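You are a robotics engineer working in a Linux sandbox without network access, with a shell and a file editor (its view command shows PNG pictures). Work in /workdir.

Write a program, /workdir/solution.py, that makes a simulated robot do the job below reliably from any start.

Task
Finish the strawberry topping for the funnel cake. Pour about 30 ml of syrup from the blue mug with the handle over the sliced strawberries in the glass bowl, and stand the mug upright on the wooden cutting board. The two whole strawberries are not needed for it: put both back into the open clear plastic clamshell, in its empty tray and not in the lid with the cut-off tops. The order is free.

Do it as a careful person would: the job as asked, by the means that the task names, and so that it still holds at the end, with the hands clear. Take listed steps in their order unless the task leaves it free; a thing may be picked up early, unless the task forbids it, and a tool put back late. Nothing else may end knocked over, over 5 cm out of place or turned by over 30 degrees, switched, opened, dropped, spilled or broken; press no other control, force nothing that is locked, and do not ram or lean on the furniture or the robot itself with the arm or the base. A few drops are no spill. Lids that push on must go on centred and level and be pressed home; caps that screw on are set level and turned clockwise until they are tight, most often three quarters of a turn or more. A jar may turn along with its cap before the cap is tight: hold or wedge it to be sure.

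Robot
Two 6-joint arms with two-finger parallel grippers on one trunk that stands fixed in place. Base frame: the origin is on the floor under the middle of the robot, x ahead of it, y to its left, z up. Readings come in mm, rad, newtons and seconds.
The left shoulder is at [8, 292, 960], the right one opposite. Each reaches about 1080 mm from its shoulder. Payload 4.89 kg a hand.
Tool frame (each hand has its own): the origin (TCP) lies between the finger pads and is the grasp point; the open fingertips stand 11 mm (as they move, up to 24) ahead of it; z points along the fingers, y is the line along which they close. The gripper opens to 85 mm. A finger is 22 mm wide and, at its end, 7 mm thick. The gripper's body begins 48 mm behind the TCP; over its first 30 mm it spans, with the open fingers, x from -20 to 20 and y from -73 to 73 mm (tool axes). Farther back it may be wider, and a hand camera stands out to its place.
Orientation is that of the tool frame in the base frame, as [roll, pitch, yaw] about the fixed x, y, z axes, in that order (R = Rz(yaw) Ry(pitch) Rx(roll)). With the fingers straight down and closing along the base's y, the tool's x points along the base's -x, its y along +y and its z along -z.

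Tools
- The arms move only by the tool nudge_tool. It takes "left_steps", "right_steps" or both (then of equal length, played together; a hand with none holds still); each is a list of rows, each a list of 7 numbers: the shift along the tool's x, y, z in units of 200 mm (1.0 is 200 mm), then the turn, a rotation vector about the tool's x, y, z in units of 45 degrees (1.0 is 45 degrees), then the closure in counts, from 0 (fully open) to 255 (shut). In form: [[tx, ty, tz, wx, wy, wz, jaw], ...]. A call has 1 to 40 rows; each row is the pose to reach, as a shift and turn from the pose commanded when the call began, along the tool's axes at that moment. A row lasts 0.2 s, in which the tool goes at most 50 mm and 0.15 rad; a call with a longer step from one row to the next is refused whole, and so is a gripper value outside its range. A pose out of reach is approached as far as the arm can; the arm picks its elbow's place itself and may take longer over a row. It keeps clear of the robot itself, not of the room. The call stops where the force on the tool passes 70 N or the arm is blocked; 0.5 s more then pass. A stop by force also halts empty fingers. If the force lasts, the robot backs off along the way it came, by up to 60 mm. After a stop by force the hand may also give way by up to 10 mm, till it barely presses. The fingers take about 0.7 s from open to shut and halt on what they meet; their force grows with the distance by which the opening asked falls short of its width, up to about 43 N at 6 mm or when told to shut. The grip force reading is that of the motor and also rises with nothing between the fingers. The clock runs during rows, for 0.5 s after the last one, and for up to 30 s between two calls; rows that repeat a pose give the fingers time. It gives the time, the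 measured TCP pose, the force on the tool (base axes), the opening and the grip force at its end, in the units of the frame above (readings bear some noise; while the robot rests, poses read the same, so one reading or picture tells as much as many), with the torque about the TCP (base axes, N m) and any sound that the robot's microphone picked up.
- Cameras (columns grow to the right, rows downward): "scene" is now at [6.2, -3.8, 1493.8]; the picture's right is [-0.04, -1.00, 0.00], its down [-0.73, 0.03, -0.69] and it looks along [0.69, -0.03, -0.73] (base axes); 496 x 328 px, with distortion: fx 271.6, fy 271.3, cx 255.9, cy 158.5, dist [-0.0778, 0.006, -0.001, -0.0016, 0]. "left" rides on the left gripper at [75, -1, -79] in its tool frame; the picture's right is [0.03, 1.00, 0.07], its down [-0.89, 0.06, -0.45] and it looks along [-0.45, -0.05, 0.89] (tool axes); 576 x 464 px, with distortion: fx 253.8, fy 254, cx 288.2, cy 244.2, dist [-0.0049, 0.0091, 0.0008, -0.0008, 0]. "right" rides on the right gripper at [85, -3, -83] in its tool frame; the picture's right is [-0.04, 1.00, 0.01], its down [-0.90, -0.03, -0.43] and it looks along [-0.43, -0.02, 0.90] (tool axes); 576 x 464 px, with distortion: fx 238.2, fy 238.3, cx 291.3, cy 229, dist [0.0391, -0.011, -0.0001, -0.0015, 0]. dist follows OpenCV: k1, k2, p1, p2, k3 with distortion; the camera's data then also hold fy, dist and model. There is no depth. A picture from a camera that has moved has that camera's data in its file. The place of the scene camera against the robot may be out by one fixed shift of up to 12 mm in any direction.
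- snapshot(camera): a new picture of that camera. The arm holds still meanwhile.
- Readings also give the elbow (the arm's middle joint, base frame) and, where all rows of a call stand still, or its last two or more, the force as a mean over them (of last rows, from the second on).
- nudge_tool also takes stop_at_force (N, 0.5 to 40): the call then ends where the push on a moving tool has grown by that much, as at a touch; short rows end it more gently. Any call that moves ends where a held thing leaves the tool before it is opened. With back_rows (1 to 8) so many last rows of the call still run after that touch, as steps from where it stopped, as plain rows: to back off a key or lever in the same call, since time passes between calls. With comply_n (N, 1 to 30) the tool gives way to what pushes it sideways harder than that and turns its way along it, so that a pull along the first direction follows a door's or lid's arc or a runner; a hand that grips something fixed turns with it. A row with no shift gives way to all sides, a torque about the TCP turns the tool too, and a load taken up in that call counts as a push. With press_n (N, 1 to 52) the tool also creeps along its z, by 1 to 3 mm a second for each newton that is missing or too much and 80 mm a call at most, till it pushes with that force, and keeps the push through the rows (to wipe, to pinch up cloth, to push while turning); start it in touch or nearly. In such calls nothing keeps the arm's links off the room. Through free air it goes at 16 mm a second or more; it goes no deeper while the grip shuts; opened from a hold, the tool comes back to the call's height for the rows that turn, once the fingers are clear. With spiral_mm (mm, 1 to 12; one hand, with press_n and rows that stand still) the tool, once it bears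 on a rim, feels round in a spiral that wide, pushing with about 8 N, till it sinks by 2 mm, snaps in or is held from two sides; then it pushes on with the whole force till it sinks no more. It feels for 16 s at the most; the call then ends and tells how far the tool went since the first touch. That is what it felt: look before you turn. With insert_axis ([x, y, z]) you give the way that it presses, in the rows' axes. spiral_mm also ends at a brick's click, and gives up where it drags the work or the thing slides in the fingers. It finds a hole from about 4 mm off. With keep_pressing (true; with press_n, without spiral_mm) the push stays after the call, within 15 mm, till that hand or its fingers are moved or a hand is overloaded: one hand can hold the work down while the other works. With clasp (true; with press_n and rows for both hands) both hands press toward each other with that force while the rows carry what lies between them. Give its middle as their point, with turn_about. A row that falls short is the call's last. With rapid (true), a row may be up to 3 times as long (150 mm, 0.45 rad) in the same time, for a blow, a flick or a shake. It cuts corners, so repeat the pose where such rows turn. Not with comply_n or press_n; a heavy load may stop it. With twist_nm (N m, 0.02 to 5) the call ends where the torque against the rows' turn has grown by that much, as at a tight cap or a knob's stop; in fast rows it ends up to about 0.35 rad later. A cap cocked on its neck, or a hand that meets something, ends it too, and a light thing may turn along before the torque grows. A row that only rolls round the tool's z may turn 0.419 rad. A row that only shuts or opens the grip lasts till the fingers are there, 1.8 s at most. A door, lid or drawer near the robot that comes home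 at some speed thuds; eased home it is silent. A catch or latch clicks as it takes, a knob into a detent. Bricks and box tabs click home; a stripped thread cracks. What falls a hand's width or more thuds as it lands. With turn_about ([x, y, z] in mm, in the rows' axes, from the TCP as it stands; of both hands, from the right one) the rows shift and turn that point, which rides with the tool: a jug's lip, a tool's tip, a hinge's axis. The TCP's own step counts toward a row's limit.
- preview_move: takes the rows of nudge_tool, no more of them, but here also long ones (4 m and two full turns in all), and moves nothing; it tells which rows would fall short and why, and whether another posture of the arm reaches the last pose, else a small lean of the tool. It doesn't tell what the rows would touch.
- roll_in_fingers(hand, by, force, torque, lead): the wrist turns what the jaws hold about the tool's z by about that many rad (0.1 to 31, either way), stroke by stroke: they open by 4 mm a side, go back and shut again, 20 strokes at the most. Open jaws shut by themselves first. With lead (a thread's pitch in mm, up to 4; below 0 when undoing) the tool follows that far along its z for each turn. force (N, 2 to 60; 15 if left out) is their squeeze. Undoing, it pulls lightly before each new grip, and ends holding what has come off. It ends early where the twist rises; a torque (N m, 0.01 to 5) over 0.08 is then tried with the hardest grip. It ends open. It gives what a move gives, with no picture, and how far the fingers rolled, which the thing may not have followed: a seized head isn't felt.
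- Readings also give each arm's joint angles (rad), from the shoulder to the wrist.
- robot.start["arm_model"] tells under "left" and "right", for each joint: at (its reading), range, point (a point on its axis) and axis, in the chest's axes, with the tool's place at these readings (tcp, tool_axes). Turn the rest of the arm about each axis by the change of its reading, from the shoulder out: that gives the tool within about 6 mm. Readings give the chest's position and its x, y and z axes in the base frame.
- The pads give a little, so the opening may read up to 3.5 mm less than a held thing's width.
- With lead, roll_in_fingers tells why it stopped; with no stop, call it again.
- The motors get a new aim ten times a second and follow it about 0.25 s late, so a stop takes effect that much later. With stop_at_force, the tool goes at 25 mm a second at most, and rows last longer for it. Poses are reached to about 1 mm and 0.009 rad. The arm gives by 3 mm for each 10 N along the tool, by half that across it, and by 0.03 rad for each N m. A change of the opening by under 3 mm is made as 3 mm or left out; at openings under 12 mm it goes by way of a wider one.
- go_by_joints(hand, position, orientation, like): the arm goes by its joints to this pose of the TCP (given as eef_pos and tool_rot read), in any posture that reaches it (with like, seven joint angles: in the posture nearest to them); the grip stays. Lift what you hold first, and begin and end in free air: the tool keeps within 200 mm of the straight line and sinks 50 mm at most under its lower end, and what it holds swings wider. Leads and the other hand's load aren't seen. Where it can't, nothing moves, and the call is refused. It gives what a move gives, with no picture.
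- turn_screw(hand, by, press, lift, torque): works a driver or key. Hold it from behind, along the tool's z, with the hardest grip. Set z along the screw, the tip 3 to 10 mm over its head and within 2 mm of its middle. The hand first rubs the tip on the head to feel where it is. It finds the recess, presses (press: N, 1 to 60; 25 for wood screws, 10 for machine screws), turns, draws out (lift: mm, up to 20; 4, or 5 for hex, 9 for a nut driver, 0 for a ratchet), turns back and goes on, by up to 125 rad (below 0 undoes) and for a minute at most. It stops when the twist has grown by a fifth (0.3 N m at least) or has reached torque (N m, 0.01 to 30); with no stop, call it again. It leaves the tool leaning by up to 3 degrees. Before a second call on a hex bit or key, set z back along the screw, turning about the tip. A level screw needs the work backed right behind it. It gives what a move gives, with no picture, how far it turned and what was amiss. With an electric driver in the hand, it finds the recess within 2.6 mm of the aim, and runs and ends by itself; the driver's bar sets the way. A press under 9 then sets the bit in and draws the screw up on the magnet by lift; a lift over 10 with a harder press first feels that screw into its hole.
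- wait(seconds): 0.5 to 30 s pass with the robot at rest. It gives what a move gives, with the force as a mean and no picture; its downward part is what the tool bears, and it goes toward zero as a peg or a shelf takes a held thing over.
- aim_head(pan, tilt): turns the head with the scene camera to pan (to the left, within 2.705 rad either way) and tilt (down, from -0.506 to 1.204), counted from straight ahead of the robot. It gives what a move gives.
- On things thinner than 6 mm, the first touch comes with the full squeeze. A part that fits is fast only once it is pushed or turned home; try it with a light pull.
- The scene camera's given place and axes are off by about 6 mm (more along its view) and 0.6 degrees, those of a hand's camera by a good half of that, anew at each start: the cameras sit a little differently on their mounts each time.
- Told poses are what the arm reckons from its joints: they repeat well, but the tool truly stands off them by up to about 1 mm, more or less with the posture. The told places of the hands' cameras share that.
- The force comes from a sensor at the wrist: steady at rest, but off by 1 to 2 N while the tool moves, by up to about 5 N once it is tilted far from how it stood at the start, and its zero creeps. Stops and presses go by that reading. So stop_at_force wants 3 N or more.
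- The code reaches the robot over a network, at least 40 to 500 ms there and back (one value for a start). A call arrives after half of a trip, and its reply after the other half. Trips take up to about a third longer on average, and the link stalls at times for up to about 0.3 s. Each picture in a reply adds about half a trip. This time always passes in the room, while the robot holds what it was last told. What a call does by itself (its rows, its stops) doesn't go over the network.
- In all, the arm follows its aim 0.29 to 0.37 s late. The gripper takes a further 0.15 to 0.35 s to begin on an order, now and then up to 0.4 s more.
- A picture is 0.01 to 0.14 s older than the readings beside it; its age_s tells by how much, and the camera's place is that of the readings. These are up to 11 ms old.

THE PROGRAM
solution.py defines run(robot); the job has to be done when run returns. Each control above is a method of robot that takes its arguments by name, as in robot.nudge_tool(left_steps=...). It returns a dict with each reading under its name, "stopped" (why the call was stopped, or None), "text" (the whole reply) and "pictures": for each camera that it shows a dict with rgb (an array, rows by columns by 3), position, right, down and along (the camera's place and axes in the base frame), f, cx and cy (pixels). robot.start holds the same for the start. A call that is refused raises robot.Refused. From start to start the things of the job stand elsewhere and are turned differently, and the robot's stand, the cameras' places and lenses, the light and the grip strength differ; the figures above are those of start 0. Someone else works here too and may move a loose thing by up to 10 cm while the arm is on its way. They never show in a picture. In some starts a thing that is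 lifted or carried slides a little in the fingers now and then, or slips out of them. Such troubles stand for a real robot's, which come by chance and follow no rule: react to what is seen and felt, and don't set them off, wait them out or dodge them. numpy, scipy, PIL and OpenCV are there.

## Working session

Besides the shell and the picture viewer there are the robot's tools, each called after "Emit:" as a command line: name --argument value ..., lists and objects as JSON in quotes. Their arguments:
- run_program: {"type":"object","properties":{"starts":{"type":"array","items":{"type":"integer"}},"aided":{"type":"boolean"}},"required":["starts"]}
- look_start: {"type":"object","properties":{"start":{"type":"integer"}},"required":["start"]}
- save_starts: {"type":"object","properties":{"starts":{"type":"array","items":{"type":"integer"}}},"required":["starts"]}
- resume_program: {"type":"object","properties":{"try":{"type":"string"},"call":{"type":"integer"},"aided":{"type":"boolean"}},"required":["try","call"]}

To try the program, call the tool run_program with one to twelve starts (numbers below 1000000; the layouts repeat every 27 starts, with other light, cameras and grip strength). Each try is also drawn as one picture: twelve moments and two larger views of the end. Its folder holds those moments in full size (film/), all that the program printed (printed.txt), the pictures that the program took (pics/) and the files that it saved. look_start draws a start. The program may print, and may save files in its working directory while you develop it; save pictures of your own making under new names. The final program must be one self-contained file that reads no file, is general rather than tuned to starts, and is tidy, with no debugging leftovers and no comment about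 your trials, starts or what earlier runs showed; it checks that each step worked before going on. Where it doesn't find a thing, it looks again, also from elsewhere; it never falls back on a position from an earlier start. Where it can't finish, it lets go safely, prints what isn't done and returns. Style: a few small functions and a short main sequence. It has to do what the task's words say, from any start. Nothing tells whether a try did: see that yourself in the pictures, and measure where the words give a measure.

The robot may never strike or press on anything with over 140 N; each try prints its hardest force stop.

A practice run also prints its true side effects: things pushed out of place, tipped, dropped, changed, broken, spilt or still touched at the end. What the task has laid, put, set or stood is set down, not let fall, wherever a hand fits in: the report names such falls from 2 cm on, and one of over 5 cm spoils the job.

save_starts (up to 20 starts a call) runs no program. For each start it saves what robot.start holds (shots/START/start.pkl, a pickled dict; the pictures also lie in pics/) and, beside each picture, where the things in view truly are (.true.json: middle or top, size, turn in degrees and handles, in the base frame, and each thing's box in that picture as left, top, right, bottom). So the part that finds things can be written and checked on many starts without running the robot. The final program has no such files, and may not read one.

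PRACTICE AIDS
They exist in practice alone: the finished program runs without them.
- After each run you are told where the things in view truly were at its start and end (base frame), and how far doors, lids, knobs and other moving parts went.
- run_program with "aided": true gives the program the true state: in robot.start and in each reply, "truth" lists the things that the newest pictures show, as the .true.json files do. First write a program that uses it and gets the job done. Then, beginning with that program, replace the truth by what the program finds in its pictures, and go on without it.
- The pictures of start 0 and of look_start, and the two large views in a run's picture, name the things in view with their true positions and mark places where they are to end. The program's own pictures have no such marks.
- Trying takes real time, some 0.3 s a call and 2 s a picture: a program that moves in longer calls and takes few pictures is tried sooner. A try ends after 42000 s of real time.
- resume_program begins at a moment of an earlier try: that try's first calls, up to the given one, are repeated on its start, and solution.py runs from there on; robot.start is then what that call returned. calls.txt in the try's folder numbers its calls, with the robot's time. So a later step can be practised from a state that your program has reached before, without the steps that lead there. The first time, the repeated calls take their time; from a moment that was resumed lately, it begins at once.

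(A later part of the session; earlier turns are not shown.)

```bash
cd /workdir && cat src/e_pour.py
```

```text
# ---------------------------------------------------------------- the board and the mug

def see_bowl(view, near, counter):
    """The middle of the bowl's rim, from the slices nearest to a point."""
    board = counter + BOARD_HEIGHT
    slices = [heap for heap in heaps(view, board + 35) if apart(heap, near) < 180]
    if not slices:
        raise Trouble("the bowl is not in sight")
    return at_height(min(slices, key=lambda heap: apart(heap, near)), board + BOWL_HEIGHT)


def find_board(arm, job):
    """Finds the board, then looks at the whole of it and at the bowl on it."""
    for survey in arm.survey(job.counter, (800, -130)):
        seen = bare_wood(survey, job.counter + BOARD_HEIGHT)
        if seen:
            toward = arm.toward(seen.middle, 0.2)
            view = arm.look_from(seen.middle + 460 * UP - 170 * heading(toward), tool_axes(toward))
            job.board = bare_wood(view, job.counter + BOARD_HEIGHT) or seen
            job.bowl = see_bowl(view, job.board.middle, job.counter)
            return
    raise Trouble("the cutting board is not in sight")


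def free_spot(arm, job):
    """A place for the mug on the near side of the board, clear of its edges and of all on it."""
    board = job.board
    room = np.minimum(board.room, apart(board.points, job.bowl) - BOWL_RADIUS - 15)
    if room.max() < MUG_RADIUS + 5:
        raise Trouble("the board has no room for the mug")
    near_side = board.middle - 140 * heading(arm.toward(board.middle))
    merit = np.minimum(room, 78) - 0.15 * apart(board.points, near_side)
    return board.points[np.where(room < MUG_RADIUS + 5, -np.inf, merit).argmax()]


def feel_counter(arm, spot):
    """The counter's height, from a touch on the board."""
    R = tool_axes(arm.toward(spot, SLANT), 0)
    arm.go(spot + 150 * UP, R)
    arm.go(spot + 45 * UP, R)
    if not arm.lower(spot[2] - 25) or abs(arm.p[2] - FINGERTIPS - spot[2]) > 25:
        raise Trouble("the board was not felt where it was seen")
    counter = arm.p[2] - FINGERTIPS - BOARD_HEIGHT
    arm.go(spot + 150 * UP)
    note('counter', counter, 'spot', spot)  # DBG
    return counter


def mug_in(view, near):
    """The mug in a view from above, given roughly where the middle of its rim is."""
    pools = sorted(dark_pools(view, near[2]), key=lambda pool: apart(pool, near))
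    return next(filter(None, (fit_mug(view, pool, near[2]) for pool in pools[:3])), None)


def see_mug(arm, near):
    """The mug below the camera, and the view that shows it."""
    for _ in range(2):
        view = arm.look()
        mug = mug_in(view, near)
        if mug and apart(mug.top, near) < 20:
            return mug, view
    raise Trouble("the mug is not where it was")


def find_mug(arm, job):
    rim = job.counter + MUG_HEIGHT
    for view in arm.survey(job.counter, job.mug.top if job.mug else arm.base):
        for pool in dark_pools(view, rim):
            eye, R = at_height(pool, rim + 210), tool_axes(arm.toward(pool, SLANT))
            note('pool', pool)  # DBG
            if arm.can_look_from(eye, R):
                mug = mug_in(arm.look_from(eye, R), at_height(pool, rim))
                if mug:
                    return mug
    raise Trouble("no upright mug with syrup is in sight")


def look_around(arm, job):
    """find the board, the bowl and the mug"""
    find_board(arm, job)
    job.counter = feel_counter(arm, free_spot(arm, job))
    job.mug = find_mug(arm, job)


# ---------------------------------------------------------------- pouring

def grip_slant(arm, mug):
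    """The slant nearest to that for pouring at which the handle is clear of fingers and lip."""
    slants = np.arange(0.25, 3.0, 0.02)
    handle = np.degrees(wrap(mug.handle - arm.toward(mug.top, slants)))
    slants = slants[(np.abs(handle + 25) < 15) | (np.abs(handle) > 140)]
    return slants[np.abs(slants - SLANT).argmin()]


def look_into_mug(arm, top, toward):
    arm.go(top + 42 * UP - 20 * heading(toward), tool_axes(toward))
    return see_mug(arm, top)[0]


def calibrate_camera(arm, top, slant):
    """Two headings over the mug tell the error in the camera's given place from the mug's place."""
    arm.camera_error = np.zeros(3)
    first = look_into_mug(arm, top, arm.toward(top, slant + (1.7 if slant < 1.95 else -1.7)))
    first_R = arm.R
    second = look_into_mug(arm, top, arm.toward(top, slant))
    error = np.linalg.solve(np.r_[(arm.R - first_R)[:2], arm.R[2:]], second.top - at_height(first.top, top[2]))
    note('camera error', error)  # DBG
    if np.linalg.norm((arm.R @ error)[:2]) > 10:
        raise Trouble("the mug has been moved")
    arm.camera_error = error


def pick_mug(arm, job):
    """Grips the mug below its rim; returns its rim's middle and its axis as the hand sees them."""
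    on_board = inset(job.board, job.mug.top) > 0
    slant = grip_slant(arm, job.mug)
    top = at_height(job.mug.top, job.counter + BOARD_HEIGHT * on_board + MUG_HEIGHT)
    if not on_board:
        calibrate_camera(arm, top, slant)
    mug = look_into_mug(arm, top, arm.toward(top, slant))
    top, job.syrup = at_height(mug.top, top[2]), volume((mug.depth + job.mug.depth) / 2)
    arm.go(top + 25 * UP, tool_axes(arm.toward(top, slant)), step=5)
    arm.lower(top[2] - MUG_GRIP, force=6, step=4)
    if arm.p[2] > top[2] - MUG_GRIP + 4:
        raise Trouble("a finger met the mug")
    see_mug(arm, top)
    arm.open_to(0)
    if abs(arm.gap - 2 * MUG_RADIUS) > 5:
        raise Trouble("the fingers missed the mug")
    arm.rest = arm.p, arm.R
    mug, _ = see_mug(arm, top)
    return SimpleNamespace(top=(mug.top - arm.p) @ arm.R, axis=mug.axis @ arm.R)


def check_grip(arm, grip):
    """The held mug: its rim's middle in tool axes, the turn that levels it, and if it sits firm."""
    mug, view = see_mug(arm, arm.p + arm.R @ grip.top)
    top, sag = (mug.top - arm.p) @ arm.R, np.cross(mug.axis @ arm.R, grip.axis)[1]
    note('grip', top - grip.top, np.degrees(sag), 'ml', volume(mug.depth))  # DBG
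    return SimpleNamespace(top=top, level=turn([0, sag if abs(sag) > 0.02 else 0, 0]),
                           firm=np.linalg.norm(top - grip.top) < 12 and abs(sag) < 0.12,
                           syrup=volume(mug.depth), view=view.without(mug.top, MUG_RADIUS))


def check_bowl(view, job):
    bowl = see_bowl(view, job.bowl, job.counter)
    note('bowl', bowl, bowl - job.bowl)  # DBG
    if apart(bowl, job.bowl) > 25:
        raise Trouble("the bowl has been moved")
    return bowl


def mug_pose(held, top, toward, tip=np.zeros(3)):
    """The hand's pose that puts the middle of the mug's rim at a point."""
    R = turn(tip) @ tool_axes(toward) @ held.level
    return top - R @ held.top, R


def beside_bowl(arm, bowl):
    """Where the mug's foot is held before and after pouring, with the bowl in sight."""
    return bowl + CLEARANCE * UP - 155 * heading(arm.toward(bowl, SLANT - 0.35))


def carry_to_bowl(arm, job, grip):
    """Carries the mug low over the counter, and raises it at the board if it still sits firm."""
    R = tool_axes(arm.toward(job.bowl, SLANT))
    end = beside_bowl(arm, job.bowl) + (MUG_HEIGHT - MUG_GRIP) * UP
    way = np.linspace(arm.p, at_height(end, arm.p[2]), 80)
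    edge = next((p for p in way if inset(job.board, p) > -MUG_RADIUS - 30), way[-1])
    arm.go(arm.p + 15 * UP, step=5)
    arm.go(arm.p + 20 * UP, R, step=10)
    arm.go(edge + 35 * UP, R, step=20)
    arm.rest = edge, R
    if not check_grip(arm, grip).firm:
        raise Trouble("the mug slid in the fingers")
    arm.go(at_height(edge, end[2]), R, step=15)
    arm.go(end, R, step=20)


def pour_path(arm, job, held, side, tilts):
    """Poses that bring the lip from beside the bowl to low over it as the mug tilts."""
    toward = arm.toward(job.bowl, SLANT)
    way = heading(toward + side)
    first, last = beside_bowl(arm, job.bowl) + MUG_RADIUS * way, job.bowl - LIP_BACK * way
    poses = []
    for tilt in tilts:
        tip = np.cross(UP, way) * tilt
        lip = first + (last - first) * min(tilt / (brim_tilt(job.syrup) - 0.15), 1)
        wall = min(MUG_HEIGHT, (BOWL_RADIUS - LIP_BACK) / max(np.sin(tilt), 0.01))
        lip[2] = job.bowl[2] + CLEARANCE + max(wall * np.cos(tilt), 26)
        poses.append(mug_pose(held, lip - turn(tip) @ way * MUG_RADIUS, toward, tip))
    return poses


def pour(arm, job, held):
    """Tips the mug slowly till it holds the amount asked for less than at first, and rights it."""
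    brim = brim_tilt(job.syrup)
    ready, tilt = brim - 0.15, brim_tilt(job.full - POUR_ML) + 0.01 + 0.003 * job.portions
    for side in np.radians([58, 70]):
        def path(*tilts):
            return pour_path(arm, job, held, side, tilts)
        if all(arm.reaches(*pose) for pose in path(ready, tilt)):
            break
    else:
        raise Trouble("the bowl is out of reach")
    back = path(*np.arange(tilt, ready, -0.02), *np.linspace(ready, 0, 16))
    try:
        arm.follow(path(*np.linspace(0, ready, 16)))
        check_bowl(arm.look().without(arm.p + arm.R @ held.top, MUG_RADIUS), job)
        note('bowl at ready', 'side', side, 'brim', np.degrees(brim), 'tilt', np.degrees(tilt))  # DBG
        job.portions += 1
        arm.follow(path(*np.arange(ready, brim - 0.03, 0.015), *np.arange(brim - 0.03, tilt, POUR_STEP), *[tilt] * 12))
    finally:
        arm.play(back[np.argmin([np.linalg.norm(R - arm.R) for _, R in back]):])


def stand_mug(arm, job, held):
    """Stands the mug on its spot, and sees that it is upright and how much it holds."""
    top, toward = job.spot + MUG_HEIGHT * UP, arm.toward(job.bowl, SLANT)
    arm.rest = mug_pose(held, top, toward)
    arm.set_down(85)
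    arm.go(top + 42 * UP - 20 * heading(toward), tool_axes(toward))
    job.mug, _ = see_mug(arm, top)
    job.syrup = volume(job.mug.depth)
    if abs(job.mug.top[2] - top[2]) > 8 or job.mug.axis[2] < np.cos(0.1):
        job.spot = None
        raise Trouble("the mug does not stand flat on the board")


def serve_syrup(arm, job):
    """pour the syrup and stand the mug on the board"""
    find_board(arm, job)
    job.mug = find_mug(arm, job)
    if job.spot is None or apart(job.spot, job.mug.top) > 25:
        job.spot = free_spot(arm, job)
    grip = pick_mug(arm, job)
    if not job.portions:
        job.full = job.syrup
    carry_to_bowl(arm, job, grip)
    held = check_grip(arm, grip)
    job.bowl = check_bowl(held.view, job)
    for _ in range(3):
        if held.firm and job.full - job.syrup < ENOUGH_ML:
            pour(arm, job, held)
            held = check_grip(arm, grip)
            job.syrup = held.syrup
            check_bowl(held.view, job)
    stand_mug(arm, job, held)
    if job.full - job.syrup < ENOUGH_ML - GAUGE_ML:
        raise Trouble(f"only {job.full - job.syrup:.0f} ml are poured so far")
    print(f"Poured {job.full - job.syrup:.0f} ml; the mug stands on the board.")
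```

```bash
cd /workdir && cat src/b_mug.py src/c_things.py
```

```text
# ---------------------------------------------------------------- seeing the mug

def volume(depth):
    """Millilitres in the upright mug when the syrup stands this far below the rim."""
    return np.pi * MUG_BORE ** 2 * (MUG_DEPTH - depth) / 1000


def brim_tilt(millilitres):
    """The tilt at which so much syrup just comes up to the lip."""
    def held(tilt):
        x = np.clip(1 - np.linspace(0, MUG_DEPTH, 1000) / np.tan(tilt) / MUG_BORE, -1, 1)
        return np.mean(np.arccos(x) - x * np.sqrt(1 - x * x)) / np.pi * volume(0)

    tilts = np.radians(np.arange(80, 5, -0.5))
    return np.interp(millilitres, [held(tilt) for tilt in tilts], tilts)


def dark_pools(view, rim_z):
    """Middles of the dark patches that could be syrup in a mug, the largest first."""
    green = cv2.GaussianBlur(view.rgb[..., 1], (0, 0), 1.0)
    dark = ndimage.binary_opening(green < 0.3 * np.percentile(green, 70), iterations=2)
    labels, count = ndimage.label(dark)
    pools = []
    for blob in (labels == k + 1 for k in range(count)):
        rows, cols = np.nonzero(blob)
        if blob[[0, -1]].any() or blob[:, [0, -1]].any():
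            continue
        points = view.meet(view.rays(np.c_[cols, rows]), UP * (rim_z - MUG_DEPTH / 2))
        hull = cv2.convexHull(points[:, :2].astype(np.float32))
        middle, sides, _ = cv2.minAreaRect(hull)
        if min(sides) > 15 and 40 < max(sides) < 105:
            pools.append((min(sides), at_height(middle, rim_z - MUG_DEPTH / 2)))
    return [middle for _, middle in sorted(pools, key=lambda pool: -pool[0])]


def syrup_edge(view, pool):
    """Rays to the line where the dark syrup meets the pale wall."""
    light = (view.rgb[..., 1] / 255) ** 2.2
    radii = np.arange(10, 62, 0.1)
    points = []
    for direction in circle(120):
        profile = view.sample(light, pool + radii[:, None] * direction)
        dark = np.median(profile[:100])
        lit = np.flatnonzero(profile > dark + 0.15 * (np.nanpercentile(profile, 85) - dark))
        if len(lit) == 0 or not 50 < lit[0] < len(radii) - 50:
            continue
        part = profile[lit[0] - 25:lit[0] + 35]
        half = (part[:10].mean() + part[-10:].mean()) / 2
        points.append(pool + radii[lit[0] - 25 + np.sum(part < half)] * direction)
    return np.reshape(points, (-1, 3)) - view.eye


def rim_edge(view, pool, rim_z):
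    """Rays to the line where the pale rim meets the blue glaze."""
    red = np.log(view.rgb[..., 0] + 10)
    around = circle(120)

    def fall(points, directions):
        step = view.sample(red, points - 0.7 * directions) - view.sample(red, points + 0.7 * directions)
        return np.nan_to_num(step)

    middles = grid(at_height(pool, rim_z), 10, 1.0).reshape(-1, 1, 1, 3)
    heights = np.arange(-22, 22.1, 2.0).reshape(1, -1, 1, 1)
    centres = middles + heights * UP
    score = np.clip(fall(centres + MUG_GLAZE * around[::3], around[::3]), -0.25, 0.25).mean(-1)
    centre = centres.reshape(-1, 3)[score.argmax()]
    near = centre + np.arange(-1.5, 1.51, 0.05)[:, None, None] * around + MUG_GLAZE * around
    steps = ndimage.gaussian_filter1d(fall(near, around), 3, axis=0)
    points = near[steps.argmax(0), np.arange(len(around))]
    return points[steps.max(0) > 0.08] - view.eye


def fit_mug(view, pool, rim_z):
    """The mug's rim, axis and depth to the syrup, from a picture that looks down into it."""
    syrup = syrup_edge(view, pool)
    if len(syrup) < 70:
        return None
    rim = rim_edge(view, pool, rim_z)

    def unpack(x):
        axis = np.array([x[3], x[4], 100.0])
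        return x[:3], axis / np.linalg.norm(axis), x[5]

    def misfit(x):
        top, axis, depth = unpack(x)
        shore = view.meet(syrup, top - depth * axis) - top
        return np.r_[np.linalg.norm(view.meet(rim, top, axis) - top, axis=1) - MUG_GLAZE,
                     np.linalg.norm(np.cross(shore, axis), axis=1) - MUG_BORE]

    fit = least_squares(misfit, [pool[0], pool[1], rim_z, 0, 0, MUG_DEPTH / 2], loss="soft_l1")
    fit = least_squares(misfit, fit.x, loss="cauchy", f_scale=0.2)
    close = np.abs(fit.fun) < 0.6
    top, axis, depth = unpack(fit.x)
    if min(close[:len(rim)].sum(), close[len(rim):].sum()) < 55 or not 5 < depth < MUG_DEPTH + 5:
        return None
    note('fit_mug', top, np.degrees(axis[:2]), round(depth, 2), close[:len(rim)].sum(), close[len(rim):].sum())  # DBG
    return SimpleNamespace(top=top, axis=axis, depth=depth, handle=handle_azimuth(view, top))


def handle_azimuth(view, top):
    """Where a narrow blue bar stands out from the mug."""
    rgb = np.log(cv2.GaussianBlur(view.rgb, (0, 0), 1.0) + 10)
    blue = rgb[..., 2] - rgb[..., :2].mean(-1)
    out = circle(180)[:, None, :]
    bar = top + out * np.arange(48, 68, 2.0)[:, None] - 15 * UP

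    def strip(*offsets):
        return np.mean([view.sample(blue, bar + s * np.cross(UP, out)) for s in offsets], axis=(0, 2))

    score = np.nan_to_num(strip(-4, 0, 4) - np.maximum(strip(10, 13), strip(-10, -13)))
    return azimuth(out[score.argmax(), 0])


# ---------------------------------------------------------------- seeing the other things

def colours(view):
    """Masks of strawberry red, of fruit with its leaves, and of wood."""
    r, g, b = np.moveaxis(cv2.GaussianBlur(view.rgb, (0, 0), 0.8), -1, 0)
    hue = np.degrees(np.arctan2(np.sqrt(3) * (g - b), 2 * r - g - b))
    coloured = np.maximum(r, g) > 1.3 * b + 7
    tan = hue[coloured & (hue > 19) & (r > g)]
    red_limit = np.clip(np.median(tan) - 12, 15, 22) if len(tan) > 5000 else 22
    red = (r > 1.35 * g + 6) & (r > 1.2 * b) & (hue < red_limit)
    labels, _ = ndimage.label(coloured & (r > g) & ~red)
    wood = (labels > 0) & (np.bincount(labels.ravel())[labels] > 1000)
    return red, red | coloured & ~wood, wood


def patches(view, mask, z, join):
    """Outlines of a mask on the plane at a height, with gaps of up to join bridged."""
    plan = grid(np.array([800.0, 50.0, z]), 650, 1.5)
    inside = view.sample(mask, plan) > 0.5
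    labels, _ = ndimage.label(ndimage.distance_transform_edt(~inside, 1.5) <= join / 2)
    found = []
    for label, box in enumerate(ndimage.find_objects(labels), 1):
        points = plan[box][(labels[box] == label) & inside[box]]
        hull = cv2.convexHull(points[:, :2].astype(np.float32))
        m = cv2.moments(hull)
        if m["m00"] > 150:
            spread, axes = np.linalg.eigh([[m["mu20"], m["mu11"]], [m["mu11"], m["mu02"]]])
            width, length = 4 * np.sqrt(spread / m["m00"])
            found.append(SimpleNamespace(
                middle=np.array([m["m10"] / m["m00"], m["m01"] / m["m00"], z]), hull=hull, points=points,
                area=len(points) * 1.5 ** 2, width=width, length=length, along=azimuth(axes[:, 1])))
    return sorted(found, key=lambda patch: -patch.area)


def fruit(view, z, join=8):
    """The patches of strawberry, with their leaves."""
    red, whole, _ = colours(view)
    return [patch for patch in patches(view, whole, z, join)
            if patch.width > 17 and view.sample(red, patch.points).mean() > 0.12]


def heaps(view, z):
    """Middles of the heaps of strawberry pieces."""
    return [patch.middle for patch in fruit(view, z, 24)
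            if patch.area > 2400 and patch.width > 55 and patch.length < 200]


def berries(view, counter):
    """The single strawberries: patches of their size that belong to no heap."""
    piles = heaps(view, counter + 18)
    return [patch for patch in fruit(view, counter + 18) if patch.width < 42 and patch.length < 62
            and all(apart(patch.middle, pile) > 80 for pile in piles)]


def bare_wood(view, z):
    """The points of the cutting board, each with the bare room around it."""
    wood = ndimage.binary_closing(colours(view)[2], iterations=2)
    boards = [patch for patch in patches(view, wood, z, 3) if 220 < patch.width < 450 and patch.length < 650]
    if not boards:
        return None
    plan = grid(boards[0].middle, 260, 2.0)
    room = ndimage.distance_transform_edt(view.sample(wood, plan) > 0.5, 2.0)
    note('board', boards[0].middle, boards[0].width, boards[0].length, room.max())  # DBG
    return SimpleNamespace(middle=boards[0].middle, hull=boards[0].hull, points=plan[room > 0], room=room[room > 0])


def inset(board, p):
    """How far a point lies inside the board's edge; below 0 outside."""
    return cv2.pointPolygonTest(board.hull, (float(p[0]), float(p[1])), True)


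def outline(half):
    """Points along the straight sides of a rectangle."""
    corners = np.array([[1, 1], [-1, 1], [-1, -1], [1, -1], [1, 1]]) * half
    return np.concatenate([np.linspace(a, b, 40)[4:-4] for a, b in zip(corners, corners[1:])])


def line_scores(view, centre, lines, yaws, slack):
    """How well a flat figure lies on thin bright lines, for each yaw and each shift in mm."""
    reach, size = 220 + slack, 2 * slack + 1
    grey = cv2.GaussianBlur(np.log(view.rgb.mean(-1) + 10), (0, 0), 0.6)
    plan = np.nan_to_num(view.sample(grey, grid(centre, reach, 1.0)))
    ridges = np.clip(plan - ndimage.median_filter(plan, 9), -0.05, 0.05)
    scores = np.zeros((len(yaws), size, size), np.float32)
    for score, yaw in zip(scores, yaws):
        for i, j in np.rint(lines @ turn(UP * yaw)[:2, :2].T + reach - slack).astype(int):
            score += ridges[i:i + size, j:j + size]
    return scores


def find_tray(view, tops, counter):
    """The clear tray beside the lid that holds the tops, from the glints along its edges."""
    ribs = [[x, y] for x in np.linspace(-30, 30, 16) for y in TRAY_RIBS]
    floor = np.r_[outline(TRAY_FLOOR), ribs] - [LID_OFFSET, 0]
    rims = np.r_[outline(TRAY_RIM), outline(TRAY_RIM) - [LID_OFFSET, 0]]
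    yaws, slack = np.radians(np.arange(360)), 35
    scores = np.max([line_scores(view, at_height(tops, z), floor, yaws, slack)
                     + line_scores(view, at_height(tops, z + TRAY_DEPTH), rims, yaws, slack)
                     for z in counter + np.array([-4, 1, 6])], axis=0)
    scores = (scores - scores.mean()) / (scores.std() + 1e-6)
    k, i, j = np.unravel_index(scores.argmax(), scores.shape)
    rival = scores[np.abs(wrap(yaws - yaws[k])) > 0.3].max()
    note('tray score', scores.max(), rival)  # DBG
    if scores.max() < max(8.5, 1.2 * rival):
        return None
    lid = at_height(tops, counter) + [i - slack, j - slack, 0]
    return SimpleNamespace(middle=lid - LID_OFFSET * heading(yaws[k]), lid=lid, axes=turn(UP * yaws[k]))


def within(points, middle, axes, half):
    """Which points lie over a rectangle."""
    return np.all(np.abs((points - middle) @ axes)[..., :2] < half, axis=-1)
```

```bash
cd /workdir && cat dev/build.py dev/wrap.py dev/berries_only.py dev/ed.py dev/x2.py dev/t16.py dev/lk.py dev/lib.py dev/t32.py; ls runs | tail -30
```

```text
import glob,sys
s=''.join(open(f).read() for f in sorted(glob.glob('/workdir/src/*.py')))
if 'final' in sys.argv:
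    s=''.join(l for l in s.splitlines(True) if '# DBG' not in l)
else:
    s+=open('/workdir/dev/wrap.py').read()
    for f in sys.argv[1:]: s+=open(f).read()
open('/workdir/solution.py','w').write(s); compile(s,'s','exec'); print(len(s.splitlines()),'lines')


np.set_printoptions(precision=1, suppress=True, linewidth=250, legacy='1.25')
import time
_t0 = time.time()
_now = [0.0, 1e9]
def note(*a):
    with open('notes.txt', 'a') as f: print(*[round(float(x), 2) if isinstance(x, (float, np.floating)) else x for x in a], f'@{_now[0]:.0f}s/{(time.time() - _t0) / 60:.0f}min', file=f)
_log = []
def look(self):
    import pickle
    d = self.robot.snapshot(camera=self.side)
    view = View(d["pictures"][self.side], self.gains)
    view.eye -= self.R @ self.camera_error
    with open('looks.pkl', 'ab') as f:
        pickle.dump(dict(cam=self.side, pic=d['pictures'][self.side], gains=self.gains, eye=view.eye, p=self.p, R=self.R, truth=d.get('truth'), held=bool(self.rest)), f)
    note('LOOK', len(_log), [(t['name'][-5:], t.get('centre'), t.get('yaw'), t.get('tilt')) for t in d.get('truth') or [] if 'centre' in t]); _log.append(0)
    return view
Arm.look = look
class Enough(Exception): pass
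_read = Arm.read
def read(self, reply):
    _read(self, reply); _now[0] = reply['time_s']
    if _now[0] > min(_now[1], 650): raise Enough
Arm.read = read
_pour = pour
def pour(arm, job, held):
    _pour(arm, job, held); _now[1] = min(_now[1], _now[0] + 130)
_run = run
def run(robot):
    try: _run(robot)
    except Enough: print('DEV GUARD stopped the run')
    note('END')

def serve_syrup(arm, job):
    """(skipped)"""
def sub(f,a,b):
    f='/workdir/src/'+f+'.py'
    s=open(f).read(); assert s.count(a)==1,(f,a,s.count(a)); open(f,'w').write(s.replace(a,b))

def J(g): return int(round(3*(85-g)))
def run(robot):
    arm = Arm(robot, 'left')
    B = sorted([t for t in robot.start['truth'] if t['name'] == 'strawberry'], key=lambda t: t['centre'][2])
    counter = B[0]['centre'][2] - 12.5
    d = robot.nudge_tool(left_steps=[[0]*6+[255]]*2); strength = d['left_gripper_force']
    note('mode', strength)
    arm.jaw = J(52)
    Arm(robot, 'right').park()
    def to(b, toward, off=0):
        R = tool_axes(toward, 0.3); p = at_height(np.array(b['centre']) - 12 * R[:, 2] + off * R[:, 1], counter + 29)
        arm.go(p + 60 * UP, R); arm.go(p, R, step=10); return p, R
    def rd(d):
        _now[0] = d['time_s']
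        return '%s/%s' % (d['left_finger_gap'], d['left_gripper_force']) + ('L' if d['stopped'] else '')
    def jaw(*gs):
        arm.jaw = J(gs[-1])
        return rd(robot.nudge_tool(left_steps=[[0,0,0,0,0,0,J(g)] for g in gs]))
    def shake(p, R):
        s = arm.play([(p + 4 * UP, R), (p + 9 * UP, R), (p + 9 * UP + 25 * R[:, 1], turn(UP * .1) @ R), (p + 9 * UP, R), (p + 40 * UP, R), (p + 9 * UP, R)])
        return '^%s/%s' % (arm.gap, arm.squeeze) + ('L' if s else '')
    rng = np.random.default_rng(int(B[0]['centre'][0] + strength * 10))
    toward = np.radians(B[1]['yaw'] + rng.uniform(-8, 8)); s = (arm.toward(np.array(B[1]['centre'])) - toward - STRAIGHT) % np.pi + STRAIGHT
    off = rng.choice([-4, -2, 2, 4])
    p, R = to(B[1], arm.toward(np.array(B[1]['centre']), s), off)
    note('UPRIGHT', off, jaw(25.67), rd(robot.wait(seconds=0.5)), shake(p, R), shake(p, R))
    arm.go(p, R, step=3); jaw(52); arm.go(p + 60 * UP, step=15)
    p, R = to(B[0], np.radians(B[0]['yaw'] - 90 + rng.uniform(-5, 5)), rng.choice([-3, 3]))
    while _now[0] < 190:
        a = rng.choice([29, 28.67, 28.67, 28.33, 28.33])
        if arm.gap < 40: jaw(a + 4)
        r = jaw(a), rd(robot.wait(seconds=0.5))
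        if rng.random() < 0.3:
            r += (shake(p, R),); arm.go(p, R, step=3)
        arm.gap = 0
        note('TRIAL', a, *r)
    jaw(52); arm.go(p + 160 * UP, step=15); arm.park()
import glob,re,sys
for r in sorted(glob.glob(sys.argv[1])):
    o=[];on=False
    for l in open(r+'/notes.txt'):
        if l.startswith('berry'): o.append('\n   '+l.strip()[6:56]+' |'); on=True
        if l.startswith('TROUBLE'): o.append(l.strip()[8:36])
        if l.startswith('left jaw') and o:
            c=l.split('[')[1].split(']')[0].split(); g,f=l.split(']')[1].split()[:2]
            if float(c[-1])<38: o.append(f'{float(c[-1]):.1f}:{g}/{f}')
        if l.startswith('left at') and o:
            g,f=map(float,l.split(']')[2].split()[:2])
            if g<33.5: o.append(f'({g}/{f})'+('L' if 'left the' in l else ''))
    print(r,*o)
from lib import *
# lk.py cols scale run:i,j,k ...
ims=[];names=[]
for a in sys.argv[3:]:
    r,k=a.split(':')
    for run in sorted(glob.glob('runs/'+r)):
        L=looks(run)
        for i in (range(len(L)) if k=='all' else map(int,k.split(','))): ims.append(bgr(L[i]['view']));names.append(f'{run[5:]} {i}')
mont(ims,'dev/m.png',int(sys.argv[1]),float(sys.argv[2]),names)
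import pickle,glob,sys,time,warnings
sys.path.insert(0,'/workdir/dev')
from mont import mont
exec(''.join(open(f).read() for f in sorted(glob.glob('/workdir/src/[a-d]_*.py'))))
np.set_printoptions(precision=2,suppress=True,linewidth=200)
import json
def startpic(run,c):
    d=json.load(open(f'{run}/pics/000_{c}.json')); d['rgb']=cv2.imread(f'{run}/pics/000_{c}.png')[:,:,::-1]; return d
def logs(pat):
    for run in sorted(glob.glob(pat)):
        G={c:colour_gains(startpic(run,c)) for c in ['scene','left','right']}
        L=pickle.load(open(run+'/log.pkl','rb'))
        z0=L[0]['T']['mug'][0]['foot_top_z'][0]
        for l in L: l['view']=View(l['pic'],G[l['cam']]); l['z0']=z0
        yield run.split('/')[-1],L
def note(*a): pass
def looks(run):
    out=[]
    with open(run+'/looks.pkl','rb') as f:
        while True:
            try: l=pickle.load(f)
            except EOFError: return out
            l['view']=View(l['pic'],l['gains']); l['view'].eye=l['eye']; out.append(l)
def bgr(v): return np.ascontiguousarray(np.clip(v.rgb,0,255).astype(np.uint8)[:,:,::-1])
import glob,sys,re
for r in sorted(glob.glob(sys.argv[1])):
    o=[]
    for l in open(r+'/notes.txt'):
        w=l.split('@')[0].split()
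        if w[0] in('mode','UPRIGHT'): o+=w[1:]+['|']
        if w[0]=='TRIAL': o.append(w[1][:4]+':'+','.join([w[2]]+[x.split('/')[1] if x.split('/')[0]==w[2].split('/')[0] else x.replace(w[2].split('/')[0]+'/','') for x in w[3:]]))
    print(r[9:],*o)
019_start64
019_start66
019_start67
019_start82
020_start116
021_start116
022_start114
022_start122
022_start123
022_start124
022_start54
022_start59
022_start64
022_start65
022_start66
022_start67
022_start68
022_start82
023_start114
023_start122
023_start123
023_start124
023_start54
023_start61
023_start64
023_start65
023_start66
023_start67
023_start68
023_start82
```

```bash
cd /workdir && grep -h '^berry' runs/019*/notes.txt runs/015*/notes.txt | awk '{print}' | cut -c1-90 | head -80; python3 dev/t32.py 'runs/023*' | cut -c1-420
```

```text
berry [569.8 -40.8 922.4] 28.75 39.9 179.34 slant 2.43 -46.34 @50s/6min
berry [670.2 218.7 922.4] 29.2 31.98 69.13 slant 1.63 -47.84 @117s/17min
berry [587.   -9.1 922.5] 27.57 38.22 174.47 slant 2.53 -45.37 @51s/5min
berry [725.  138.9 922.5] 26.91 31.55 -143.29 slant 2.08 -46.5 @136s/19min
berry [490.8 204.7 920.6] 26.68 30.9 138.87 slant 0.28 -47.11 @44s/5min
berry [458.9   3.4 920.6] 27.31 37.8 179.74 slant 2.33 -46.72 @102s/15min
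berry [467.4 100.2 925.3] 26.0 30.37 79.79 slant 1.08 -49.56 @47s/5min
berry [533.3 -74.1 925.3] 25.96 35.32 177.66 slant 2.38 -46.89 @110s/16min
berry [596.   19.6 915.2] 28.45 38.19 -175.39 slant 2.43 -46.43 @48s/5min
berry [786.  234.9 915.2] 26.54 32.03 175.24 slant 2.98 -45.66 @111s/16min
berry [522.4  49.  914.2] 27.98 31.79 -175.27 slant 2.38 -46.99 @49s/5min
berry [517.9 -56.7 914.2] 28.23 39.98 169.15 slant 2.53 -46.59 @114s/17min
berry [491.3  21.8 920.2] 28.32 38.74 170.06 slant 2.58 -46.14 @49s/6min
berry [573.8 362.1 920.2] 26.49 31.58 -175.95 slant 2.98 -44.68 @119s/18min
berry [536.1 380.7 920.2] 28.48 36.66 -156.32 slant 2.63 -45.71 @170s/27min
berry [576.4  28.  909.9] 28.24 37.3 179.78 slant 2.48 -45.99 @59s/6min
berry [716.1 206.1 909.9] 26.47 31.88 -156.31 slant 2.43 -46.04 @154s/23min
berry [609.   70.6 926.7] 27.26 36.68 -176.49 slant 2.53 -45.87 @45s/5min
berry [512.5 329.8 926.7] 26.93 31.19 109.62 slant 1.03 -49.77 @105s/15min
berry [517.1 305.8 926.7] 24.18 35.64 103.94 slant 1.08 -49.6 @146s/21min
berry [442.1 -29.8 919.2] 27.28 31.11 81.42 slant 0.83 -48.3 @53s/6min
berry [592.2 -40.6 919.2] 27.36 39.44 172.27 slant 2.58 -45.75 @130s/19min
berry [486.8 241.5 923.6] 26.69 32.09 -178.94 slant 2.73 -46.28 @74s/9min
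berry [541.6 -26.  923.6] 28.35 38.42 -176.09 slant 2.33 -47.04 @132s/19min
berry [569.1  35.1 909.6] 27.46 38.8 178.44 slant 2.53 -46.34 @58s/6min
berry [409.6 225.8 909.6] 26.91 31.15 -160.18 slant 2.28 -46.84 @134s/19min
berry [490.6  22.9 920.1] 26.15 36.35 172.05 slant 2.53 -26.54 @54s/7min
berry [571.8 362.8 920.1] 24.66 31.05 -179.08 slant 3.03 -24.92 @136s/23min
berry [569.4 -40.8 922.2] 28.61 39.8 179.5 slant 2.43 -26.17 @52s/6min
berry [670.3 218.8 922.2] 29.13 32.17 61.41 slant 0.98 -29.96 @124s/20min
berry [647.4 242.2 922.2] 29.64 39.12 134.84 slant 0.48 -28.18 @194s/34min
berry [587.   -8.9 922.6] 27.54 38.26 172.47 slant 2.58 -26.16 @53s/6min
berry [725.1 138.8 922.6] 27.34 31.13 -140.4 slant 0.98 -29.96 @137s/22min
berry [739.  115.4 922.6] 27.93 36.96 126.1 slant 0.53 -4.81 @211s/37min
berry [738.4 115.5 922.6] 27.54 37.56 130.73 slant 0.43 -0.99 @246s/44min
berry [738.2 115.5 922.6] 27.89 37.07 126.87 slant 0.53 -4.0 @378s/105min
berry [738.4 115.6 922.6] 27.72 37.22 130.81 slant 0.43 -1.07 @412s/126min
berry [738.3 115.5 922.6] 27.78 36.87 127.88 slant 0.48 -3.02 @446s/147min
berry [491.  204.2 920.6] 26.3 31.54 142.39 slant 0.18 -27.71 @46s/6min
berry [464.4 215.9 920.6] 26.77 37.19 160.82 slant 3.03 -24.6 @106s/17min
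berry [458.8   3.5 920.6] 27.45 37.48 -179.56 slant 2.33 -27.07 @172s/30min
berry [467.6 100.2 925.2] 25.95 30.28 82.65 slant 1.03 -29.63 @48s/5min
berry [533.2 -74.1 925.2] 25.88 35.41 178.21 slant 2.38 -26.31 @128s/21min
berry [596.2  19.5 915.2] 28.41 38.06 -175.7 slant 2.43 -26.76 @46s/5min
berry [596.1  22.7 915.2] 24.32 37.97 -178.29 slant 2.48 -26.6 @92s/14min
berry [596.   25.9 915.2] 19.53 37.81 177.82 slant 2.53 -25.93 @146s/24min
berry [596.7  28.7 915.2] 19.58 37.2 174.52 slant 2.63 -25.3 @278s/90min
berry [597.7  31.2 915.2] 19.75 37.99 169.29 slant 2.68 -25.22 @323s/115min
berry [598.2  33.9 915.2] 17.66 37.33 168.22 slant 2.73 -26.15 @370s/118min
berry [593.3  19.  920.8] 27.92 38.09 176.19 slant 2.58 -25.77 @44s/5min
berry [584.  354.1 920.8] 27.2 31.97 78.3 slant 1.63 -27.47 @108s/17min
berry [600.2 308.3 920.8] 28.79 36.56 57.73 slant 1.93 -28.05 @166s/28min
berry [576.4  28.1 909.9] 28.02 37.29 177.62 slant 2.53 -26.63 @57s/6min
berry [715.6 206.  909.9] 26.59 31.58 -155.39 slant 2.38 -14.08 @154s/25min
berry [685.9 200.3 909.9] 25.79 35.92 -163.46 slant 2.53 -15.75 @233s/41min
berry [681.2 220.3 909.9] 28.27 36.29 -168.33 slant 2.63 3.02 @309s/57min
berry [680.5 220.5 909.9] 28.28 36.35 -170.18 slant 2.63 0.64 @456s/123min
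berry [609.4  71.  926.7] 27.15 37.06 -178.21 slant 2.53 -25.99 @47s/5min
berry [512.5 329.7 926.7] 26.87 31.38 111.38 slant 0.98 -28.72 @117s/19min
berry [468.6 343.9 926.7] 30.29 36.63 106.07 slant 1.13 -28.22 @175s/30min
berry [442.2 -30.  919.1] 27.54 30.9 86.01 slant 0.98 -29.96 @56s/6min
berry [592.2 -40.6 919.1] 28.19 39.27 173.72 slant 2.53 -26.39 @125s/20min
berry [426.6 -59.8 919.1] 29.26 36.56 118.68 slant 0.13 -27.03 @221s/39min
berry [486.7 242.2 923.6] 27.04 32.46 -176.75 slant 2.68 -25.96 @74s/11min
berry [512.  244.7 923.6] 25.65 37.38 -171.88 slant 2.63 -26.65 @132s/21min
berry [541.1 -25.8 923.6] 28.53 38.2 -177.31 slant 2.33 -26.22 @195s/34min
berry [569.1  35.2 909.6] 27.57 38.58 177.65 slant 2.53 -26.54 @54s/6min
berry [409.5 226.  909.6] 27.08 31.02 -162.37 slant 0.98 -29.96 @146s/24min
berry [397.7 262.1 909.6] 28.22 37.07 69.13 slant 1.48 -27.91 @218s/38min
berry [396.2 262.1 909.6] 20.5 35.41 70.94 slant 1.48 -28.03 @284s/51min
berry [395.5 262.2 909.6] 20.49 34.8 69.55 slant 1.48 -28.48 @435s/114min
berry [395.3 262.  909.6] 19.73 35.3 70.52 slant 1.48 -28.38 @480s/140min
berry [394.4 262.3 909.6] 20.36 35.93 72.04 slant 1.43 -28.24 @527s/169min
start114 18.7 | 2 26.0/1.1 26.0/0.1 ^26.0/0.3 ^26.0/0.2 | 28.6:29.7/0.3,0.4 28.3:29.1/0.6,1.0,^0.7 28.6:29.1/0.8,0.7 28.3:29.1/1.2,1.5 29.0:29.1/1.0,0.4,^0.9 28.6:29.7/0.5,0.8 28.3:29.1/1.2,0.8 28.6:29.7/0.6,0.7 28.3:29.1/1.8,1.1 28.6:29.7/0.1,0.1 29.0:29.7/0.3,0.1,^0.4 28.6:29.1/0.6,1.2 28.3:29.1/1.7,1.3 28.3:30.8/0.0L,27.7/0.1,^28.0/0.1 28.3:28.8/0.1,0.2 28.3:28.8/0.1,0.1 28.6:28.8/0.0,0.0 28.6:28.8/0.1,0.1,^30.5/2
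start122 28.3 | 4 26.0/1.2 26.0/1.1 ^26.0/1.5 ^26.0/1.6 | 28.3:29.3/0.9,0.8,^0.7 28.6:29.3/0.9,1.0,^1.3 29.0:29.3/0.2,0.5 28.3:28.8/1.1,1.7 28.3:29.3/0.9,0.7 28.6:29.3/0.4,0.9 28.6:29.3/0.8,0.6,^0.6 29.0:29.3/0.1,0.7 28.6:28.8/0.9,1.2 28.3:27.9/4.0,3.6 28.3:28.8/1.2,1.0 28.3:27.9/3.7,3.7 28.3:28.8/1.2,1.2 29.0:29.3/1.0,0.6 29.0:29.3/1.0,0.9 28.3:28.8/1.2,1.6 29.0:29.7/0.5,0.4 28.6:29.3/0.8,1.1,^1.3 28.6:29.3/0.8,0.4 
start123 22.1 | -2 26.5/0.1 26.5/0.6 ^26.5/0.2 ^26.5/0.2 | 28.3:28.8/1.5,0.7,^1.5 28.3:29.3/0.8,1.0 28.3:28.8/1.4,1.8 29.0:29.5/0.0,0.4 29.0:29.3/0.9,1.1 28.6:29.3/1.3,0.6 28.3:28.8/0.9,1.3 28.3:29.3/0.6,0.7 28.3:28.8/2.2,0.9 28.3:29.3/1.3,1.0 28.6:29.3/1.1,0.8 28.6:29.5/0.4,0.2 28.3:29.3/0.9,1.2,^1.3 28.6:29.3/0.6,1.0,^1.1 29.0:29.3/0.3,0.8 29.0:29.5/0.3,0.9 28.3:29.3/1.4,1.2 28.6:29.3/0.8,0.8 29.0:29.3/0.6,29.5/0.8
start124 31.3 | 2 25.5/3.9 25.5/4.4 ^25.5/4.3 ^25.5/4.3 | 28.3:27.5/4.4,4.1,^4.3 28.3:28.7/0.7,1.7 28.3:29.3/0.5,0.7 28.6:29.3/1.0,0.6 29.0:29.3/0.8,0.6 29.0:29.6/0.3,0.5 28.3:28.1/4.4,4.2 28.3:29.3/1.0,1.4,^1.0 28.6:29.3/1.0,0.8 28.6:29.3/0.1,0.4 29.0:29.6/0.7,0.3 28.3:28.7/1.2,1.4 28.6:29.3/1.2,1.3,^0.7 28.3:28.7/1.5,1.3,^1.8 28.3:29.3/1.5,1.6 28.6:29.3/1.3,1.0 28.3:28.7/1.6,1.8 28.3:28.1/4.3,4.1 29.0:29.6/0.2,0.1 
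start54 36.3 | 4 26.4/2.0 26.4/1.4 ^26.4/1.6 ^26.4/1.4 | 28.3:28.5/1.9,1.7 29.0:29.7/0.7,0.4 28.3:29.1/0.9,1.2 29.0:29.1/0.6,0.7,^0.7 29.0:29.1/0.4,0.5,^0.4 28.6:29.1/0.6,0.6 28.6:28.8/0.9,1.4 28.3:29.1/1.1,1.1 28.6:29.1/0.3,1.6,^0.9 28.3:28.8/1.7,2.5 28.3:29.1/1.0,1.3 28.6:29.1/1.0,1.1 28.6:29.1/0.4,0.5 28.6:29.1/0.4,0.6 28.3:28.8/1.3,0.8,^1.7 28.3:29.1/0.8,1.4 29.0:29.1/0.7,0.6,^0.9 28.3:28.8/1.2,1.8,^1.9 29.0:29.7
start61 23.6 | 4 26.5/1.1 26.5/1.5 ^26.5/2.2 ^26.5/1.6 | 28.6:29.7/0.3,0.3 28.6:29.2/1.0,1.7,^1.1 28.3:28.9/0.0L,0.0 28.3:28.9/0.2,0.0 28.6:28.9/0.0,0.0 29.0:28.9/0.1,0.1 28.3:28.9/0.0,0.0 28.3:28.9/0.1,0.1,^0.2 28.3:28.9/0.1,0.0,^0.2 28.3:28.9/0.1,0.0 28.3:28.9/0.1,0.1 28.6:28.9/0.0,0.2,^29.2/1.7 29.0:28.9/0.1,0.1 29.0:28.9/0.1,0.0 28.6:28.9/0.0,0.1 28.3:28.9/0.1,0.0 28.6:28.9/0.0,0.1 28.3:28.9/0.0,0.0 28.3:28.9/0.1
start64 17.7 | 4 26.4/1.4 26.4/1.5 ^26.4/1.2 ^26.4/1.3 | 29.0:29.1/1.2,0.4 28.3:29.1/1.5,1.0 28.6:29.1/0.6,0.6 28.6:29.6/0.8,0.2 28.6:29.1/0.5,0.8 28.6:29.1/0.6,0.7,^0.1 28.6:29.1/1.4,1.2 28.6:29.1/0.5,0.6,^1.1 28.6:29.6/0.1,0.3,^0.5 28.6:29.1/0.9,1.1,^1.4 29.0:29.1/0.5,0.6 28.6:29.1/0.8,1.1 28.3:31.6/0.0L,28.8/0.0,^28.8/0.0 28.3:28.8/0.0,0.0,^30.0/2.3 28.6:28.8/0.1,0.0 28.6:28.8/0.0,0.1 29.0:28.4/0.0,0.0,^29.6/2.6 2
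start65 35.4 | 4 26.4/1.3 26.4/1.3 ^26.4/0.8 ^26.4/1.1 | 29.0:29.6/0.5,0.1 28.6:29.1/1.1,1.6,^1.1 28.6:29.1/1.0,1.0 28.3:28.8/1.7,1.9 28.3:29.1/1.2,1.8 28.3:28.5/4.3,3.6 28.3:29.1/1.2,1.3,^1.5 28.6:29.1/0.9,1.1 28.6:29.1/1.5,0.8,^0.5 28.3:28.8/1.5,1.5,^1.2 28.6:29.1/1.3,1.0,^1.3 28.6:29.1/0.9,0.8 28.3:28.8/2.0,1.7 28.3:29.1/1.0,0.7 28.6:29.1/0.6,1.0 28.6:29.1/0.7,1.2 28.6:29.6/0.0,1.1 28.3:29.1/1.1,1.8 28.3:28.0/4.2,
start66 35.4 | -2 25.9/1.0 25.9/1.4 ^25.9/0.8 ^25.9/1.1 | 28.3:29.2/0.8,1.4 29.0:29.2/0.7,1.0,^0.5 28.3:29.2/2.3,2.0 28.6:29.2/1.7,1.0,^0.8 28.6:29.2/0.6,0.6 28.3:28.8/1.8,1.9,^1.6 28.3:29.2/1.5,1.6 29.0:29.2/1.2,0.7 28.3:28.8/2.1,1.6 29.0:29.5/0.2,0.6 29.0:29.5/0.5,0.5 28.3:28.1/4.7,5.5 28.6:29.2/1.4,1.3 28.3:28.4/4.5,4.7 29.0:29.5/0.4,0.8,^0.4 28.3:29.2/1.5,1.0 28.6:29.2/1.0,1.2 29.0:29.2/0.7,0.6 28.6:29.5/0.6,0.7,
start67 29.9 | 2 26.4/0.7 26.4/0.8 ^26.4/1.4 ^26.4/1.6 | 28.6:29.2/0.3,0.4 28.3:28.8/1.3,1.5,^1.2 28.3:29.2/1.4,0.7 28.3:28.8/1.3,1.9 28.3:29.2/0.5,1.2 29.0:29.2/0.9,1.0 28.3:28.8/2.1,2.1,^1.1 29.0:29.6/0.8,0.1 28.3:29.2/0.9,0.9,^1.0 28.3:29.2/1.0,0.5 29.0:29.2/1.3,0.8 29.0:29.6/0.2,0.4 28.3:29.2/1.0,1.5 28.6:29.2/0.9,1.2 28.3:28.8/1.6,1.5 28.3:29.2/0.8,0.9,^1.7 28.3:28.0/4.0,4.1 28.6:29.2/1.1,1.0 29.0:29.2/1.3,0.5,^
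start68 13.9 | 4 26.2/0.5 26.2/0.6 ^26.2/0.4 ^26.2/0.4 | 28.6:29.0/0.5,0.7,^0.2 28.6:28.7/1.4,0.7 28.6:29.0/0.1,0.5 28.3:28.7/1.1,1.6 28.3:30.8/0.0L,28.0/0.1 28.6:28.7/0.0,0.1 28.6:28.7/0.2,0.0 28.3:28.0/0.0,0.0,^29.0/2.5 29.0:32.9/0.3,0.7 28.3:31.8/1.5,1.1 28.6:32.5/1.1,1.2 28.6:28.3/0.2,0.0 28.3:28.3/0.1,0.1 29.0:29.7/0.1,0.0 28.6:28.3/0.1,0.1 29.0:29.7/0.0,0.1 28.3:28.3/0.0,0.0 28.6:28.3/0.1,0.1,^0.3 28.3:28.3/0.1
start82 35.1 | 4 26.3/2.1 26.3/1.7 ^26.3/1.9 ^26.3/1.8 | 29.0:29.1/1.3,1.0 28.3:28.8/1.4,1.4 28.3:28.8/1.5,1.2 28.6:29.1/0.9,1.0 28.6:29.1/0.8,0.8 28.3:28.8/1.7,1.6 29.0:29.7/0.7,0.6 28.3:29.1/1.3,1.0 28.6:29.1/0.8,0.9 28.6:29.1/0.6,0.0 28.3:28.8/1.6,1.1,^1.5 28.6:29.1/1.0,1.0 28.3:29.1/0.5,0.7 28.6:29.1/0.4,0.8 28.3:28.8/2.1,1.3,^1.6 28.3:29.1/0.9,1.0 28.6:29.1/0.7,1.0,^0.3 28.6:29.1/0.7,0.9 28.6:29.1/0.4,0.6 28.6:2
```

```bash
cd /workdir && python3 dev/lk.py 5 0.5 '019_start64:all' && ls runs/019_start64 && cat runs/019_start64/notes.txt | cut -c1-150 | grep -v '^left at\|^right at\|^option' | head -70
```

```text
calls.txt
film
film.png
looks.pkl
notes.txt
pics
printed.txt
solution.py
LOOK 0 [] @8s/0min
board [905.4 -16.4 918. ] 394.89 544.99 98.39 @8s/0min
LOOK 1 [] @10s/0min
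board [910.3 -17.4 918. ] 394.18 542.76 103.94 @10s/0min
counter 908.7 spot [ 828.3 -137.4  918. ] @20s/1min
LOOK 2 [] @23s/1min
pool [ 621.8 -240.3  958.2] @23s/1min
LOOK 3 [] @26s/2min
fit_mug [ 615.7 -248.  1006.3] [ 0.  -0.4] 55.76 120 111 @26s/2min
LOOK 4 [] @33s/3min
heap [909.6 -63.4 928.7] @33s/3min
heap [1047.   287.1  928.7] @33s/3min
LOOK 5 [] @36s/3min
tray score 13.63 5.36 @36s/3min
tray [1093.6  401.6  908.7] -116.0 [] @36s/3min
LOOK 6 [] @43s/4min
seen berry [606.9  70.4 926.7] 792.0 28.37 34.41 @43s/4min
LOOK 7 [] @45s/5min
berry [609.   70.6 926.7] 27.26 36.68 -176.49 slant 2.53 -45.87 @45s/5min
left jaw [52] 52.4 0.0 @51s/6min
LOOK 8 [] @52s/6min
left jaw [52 52 49 46 43 40 37 34] 34.4 0.0 @60s/7min
left jaw [31] 31.6 0.1 @61s/7min
left jaw [28] 28.8 1.6 @63s/8min
LOOK 9 [] @72s/9min
tray score 12.49 6.14 @72s/9min
tray [1093.8  401.3  908.7] -116.0 [] @72s/9min
LOOK 10 [] @81s/11min
left jaw [44.8] 44.4 0.0 @89s/12min
left jaw [85] 85.2 0.1 @93s/13min
LOOK 11 [] @95s/13min
tray score 12.87 6.76 @95s/13min
tray [1095.2  404.7  908.7] -116.0 [(array([1121. ,  399.4,  926.7]), 1147.5, 29.04258768681529, 48.25084571970736)] @95s/13min
LOOK 12 [] @102s/14min
seen berry [515.4 332.8 926.7] 621.0 25.77 29.36 @102s/14min
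LOOK 13 [] @105s/15min
berry [512.5 329.8 926.7] 26.93 31.19 109.62 slant 1.03 -49.77 @105s/15min
left jaw [52] 52.0 0.1 @108s/15min
LOOK 14 [] @110s/15min
left jaw [52 52 49 46 43 40 37] 37.2 0.0 @117s/17min
left jaw [34] 34.4 0.1 @119s/17min
left jaw [31] 31.2 0.0 @121s/17min
left jaw [28] 28.4 0.0 @122s/17min
left jaw [25] 25.6 0.1 @124s/18min
left jaw [22] 22.4 0.0 @126s/18min
TROUBLE the fingers missed the strawberry @126s/18min
left jaw [36.4] 36.4 0.2 @128s/18min
left jaw [85] 85.2 0.0 @133s/19min
LOOK 15 [] @136s/20min
tray score 13.67 6.4 @136s/20min
tray [1093.4  401.5  908.7] -116.0 [(array([1120. ,  399.3,  926.7]), 1145.25, 29.618591028071457, 47.5972276972185)] @136s/20min
LOOK 16 [] @143s/21min
seen berry [519.7 304.2 926.7] 697.5 23.99 35.34 @143s/21min
LOOK 17 [] @146s/21min
berry [517.1 305.8 926.7] 24.18 35.64 103.94 slant 1.08 -49.6 @146s/21min
left jaw [52] 52.4 0.0 @149s/22min
LOOK 18 [] @151s/22min
left jaw [52 52 49 46 43 40 37 34 31] 31.6 0.2 @158s/23min
left jaw [28] 27.6 0.0 @160s/23min
left jaw [25] 24.4 0.1 @162s/24min
left jaw [22] 22.8 2.3 @163s/24min
LOOK 19 [] @170s/25min
tray score 13.46 6.09 @170s/25min
tray [1093.1  400.9  908.7] -116.0 [(array([1120.2,  398.9,  926.7]), 1138.5, 29.646481612828584, 47.68474471137266)] @170s/25min
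LOOK 20 [] @178s/27min
left jaw [38.8] 38.4 0.1 @186s/28min
left jaw [85] 84.8 0.0 @191s/29min
LOOK 21 [] @192s/29min
tray score 15.09 6.74 @192s/29min
tray [1093.7  401.7  908.7] -116.0 [(array([1119.8,  399.5,  926.7]), 1131.75, 28.995625281051584, 47.88600317097993), (array([1059.5,  417.5,  926.7]
```

```bash
cd /workdir && python3 - <<'E'
import glob,re,numpy as np
o=[]
for r in sorted(glob.glob('runs/01[459]*')):
    c=None
    for l in open(r+'/notes.txt'):
        if l.startswith('counter'): c=float(l.split()[1])
        if l.startswith('fit_mug') and c:
            z=float(l.split('[')[1].split(']')[0].split()[2]); o.append(z-95-c); break
print(np.round(o,1), np.mean(o), np.std(o))
E
for r in runs/015_start54 runs/015_start58; do grep -h 'counter\|bowl at\|END\|camera error\|^grip' $r/notes.txt | cut -c1-120; done
```

```text
[ 7.4  3.2 -0.4  3.8  2.8 -4.6 -2.5  1.4  6.9 -4.6  0.1  0.   0.3  0.
  1.5  1.8  3.5  7.6 -0.1  2.6 -2.2 -4.6  7.3  0.3 -0.4  1.5  1.8  3.8
  4.4  5.9 -0.2  2.6 -2.5 -4.7  7.5] 1.4628571428571377 3.5378836057964436
counter 902.8 spot [ 795.2 -210.5  918. ] @21s/1min
camera error [ 4.4 -0.3 -6.4] @249s/46min
grip [-1.3  0.2  0.8] -0.57 ml 131.4 @263s/49min
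grip [-1.2  0.2  0.4] -0.57 ml 131.75 @267s/50min
bowl at ready side 1.01 brim 57.62 tilt 62.89 @271s/51min
grip [-1.3  0.3  0.5] -0.22 ml 104.36 @292s/72min
END @307s/84mingrep: runs/015_start58/notes.txt: No such file or directory
```

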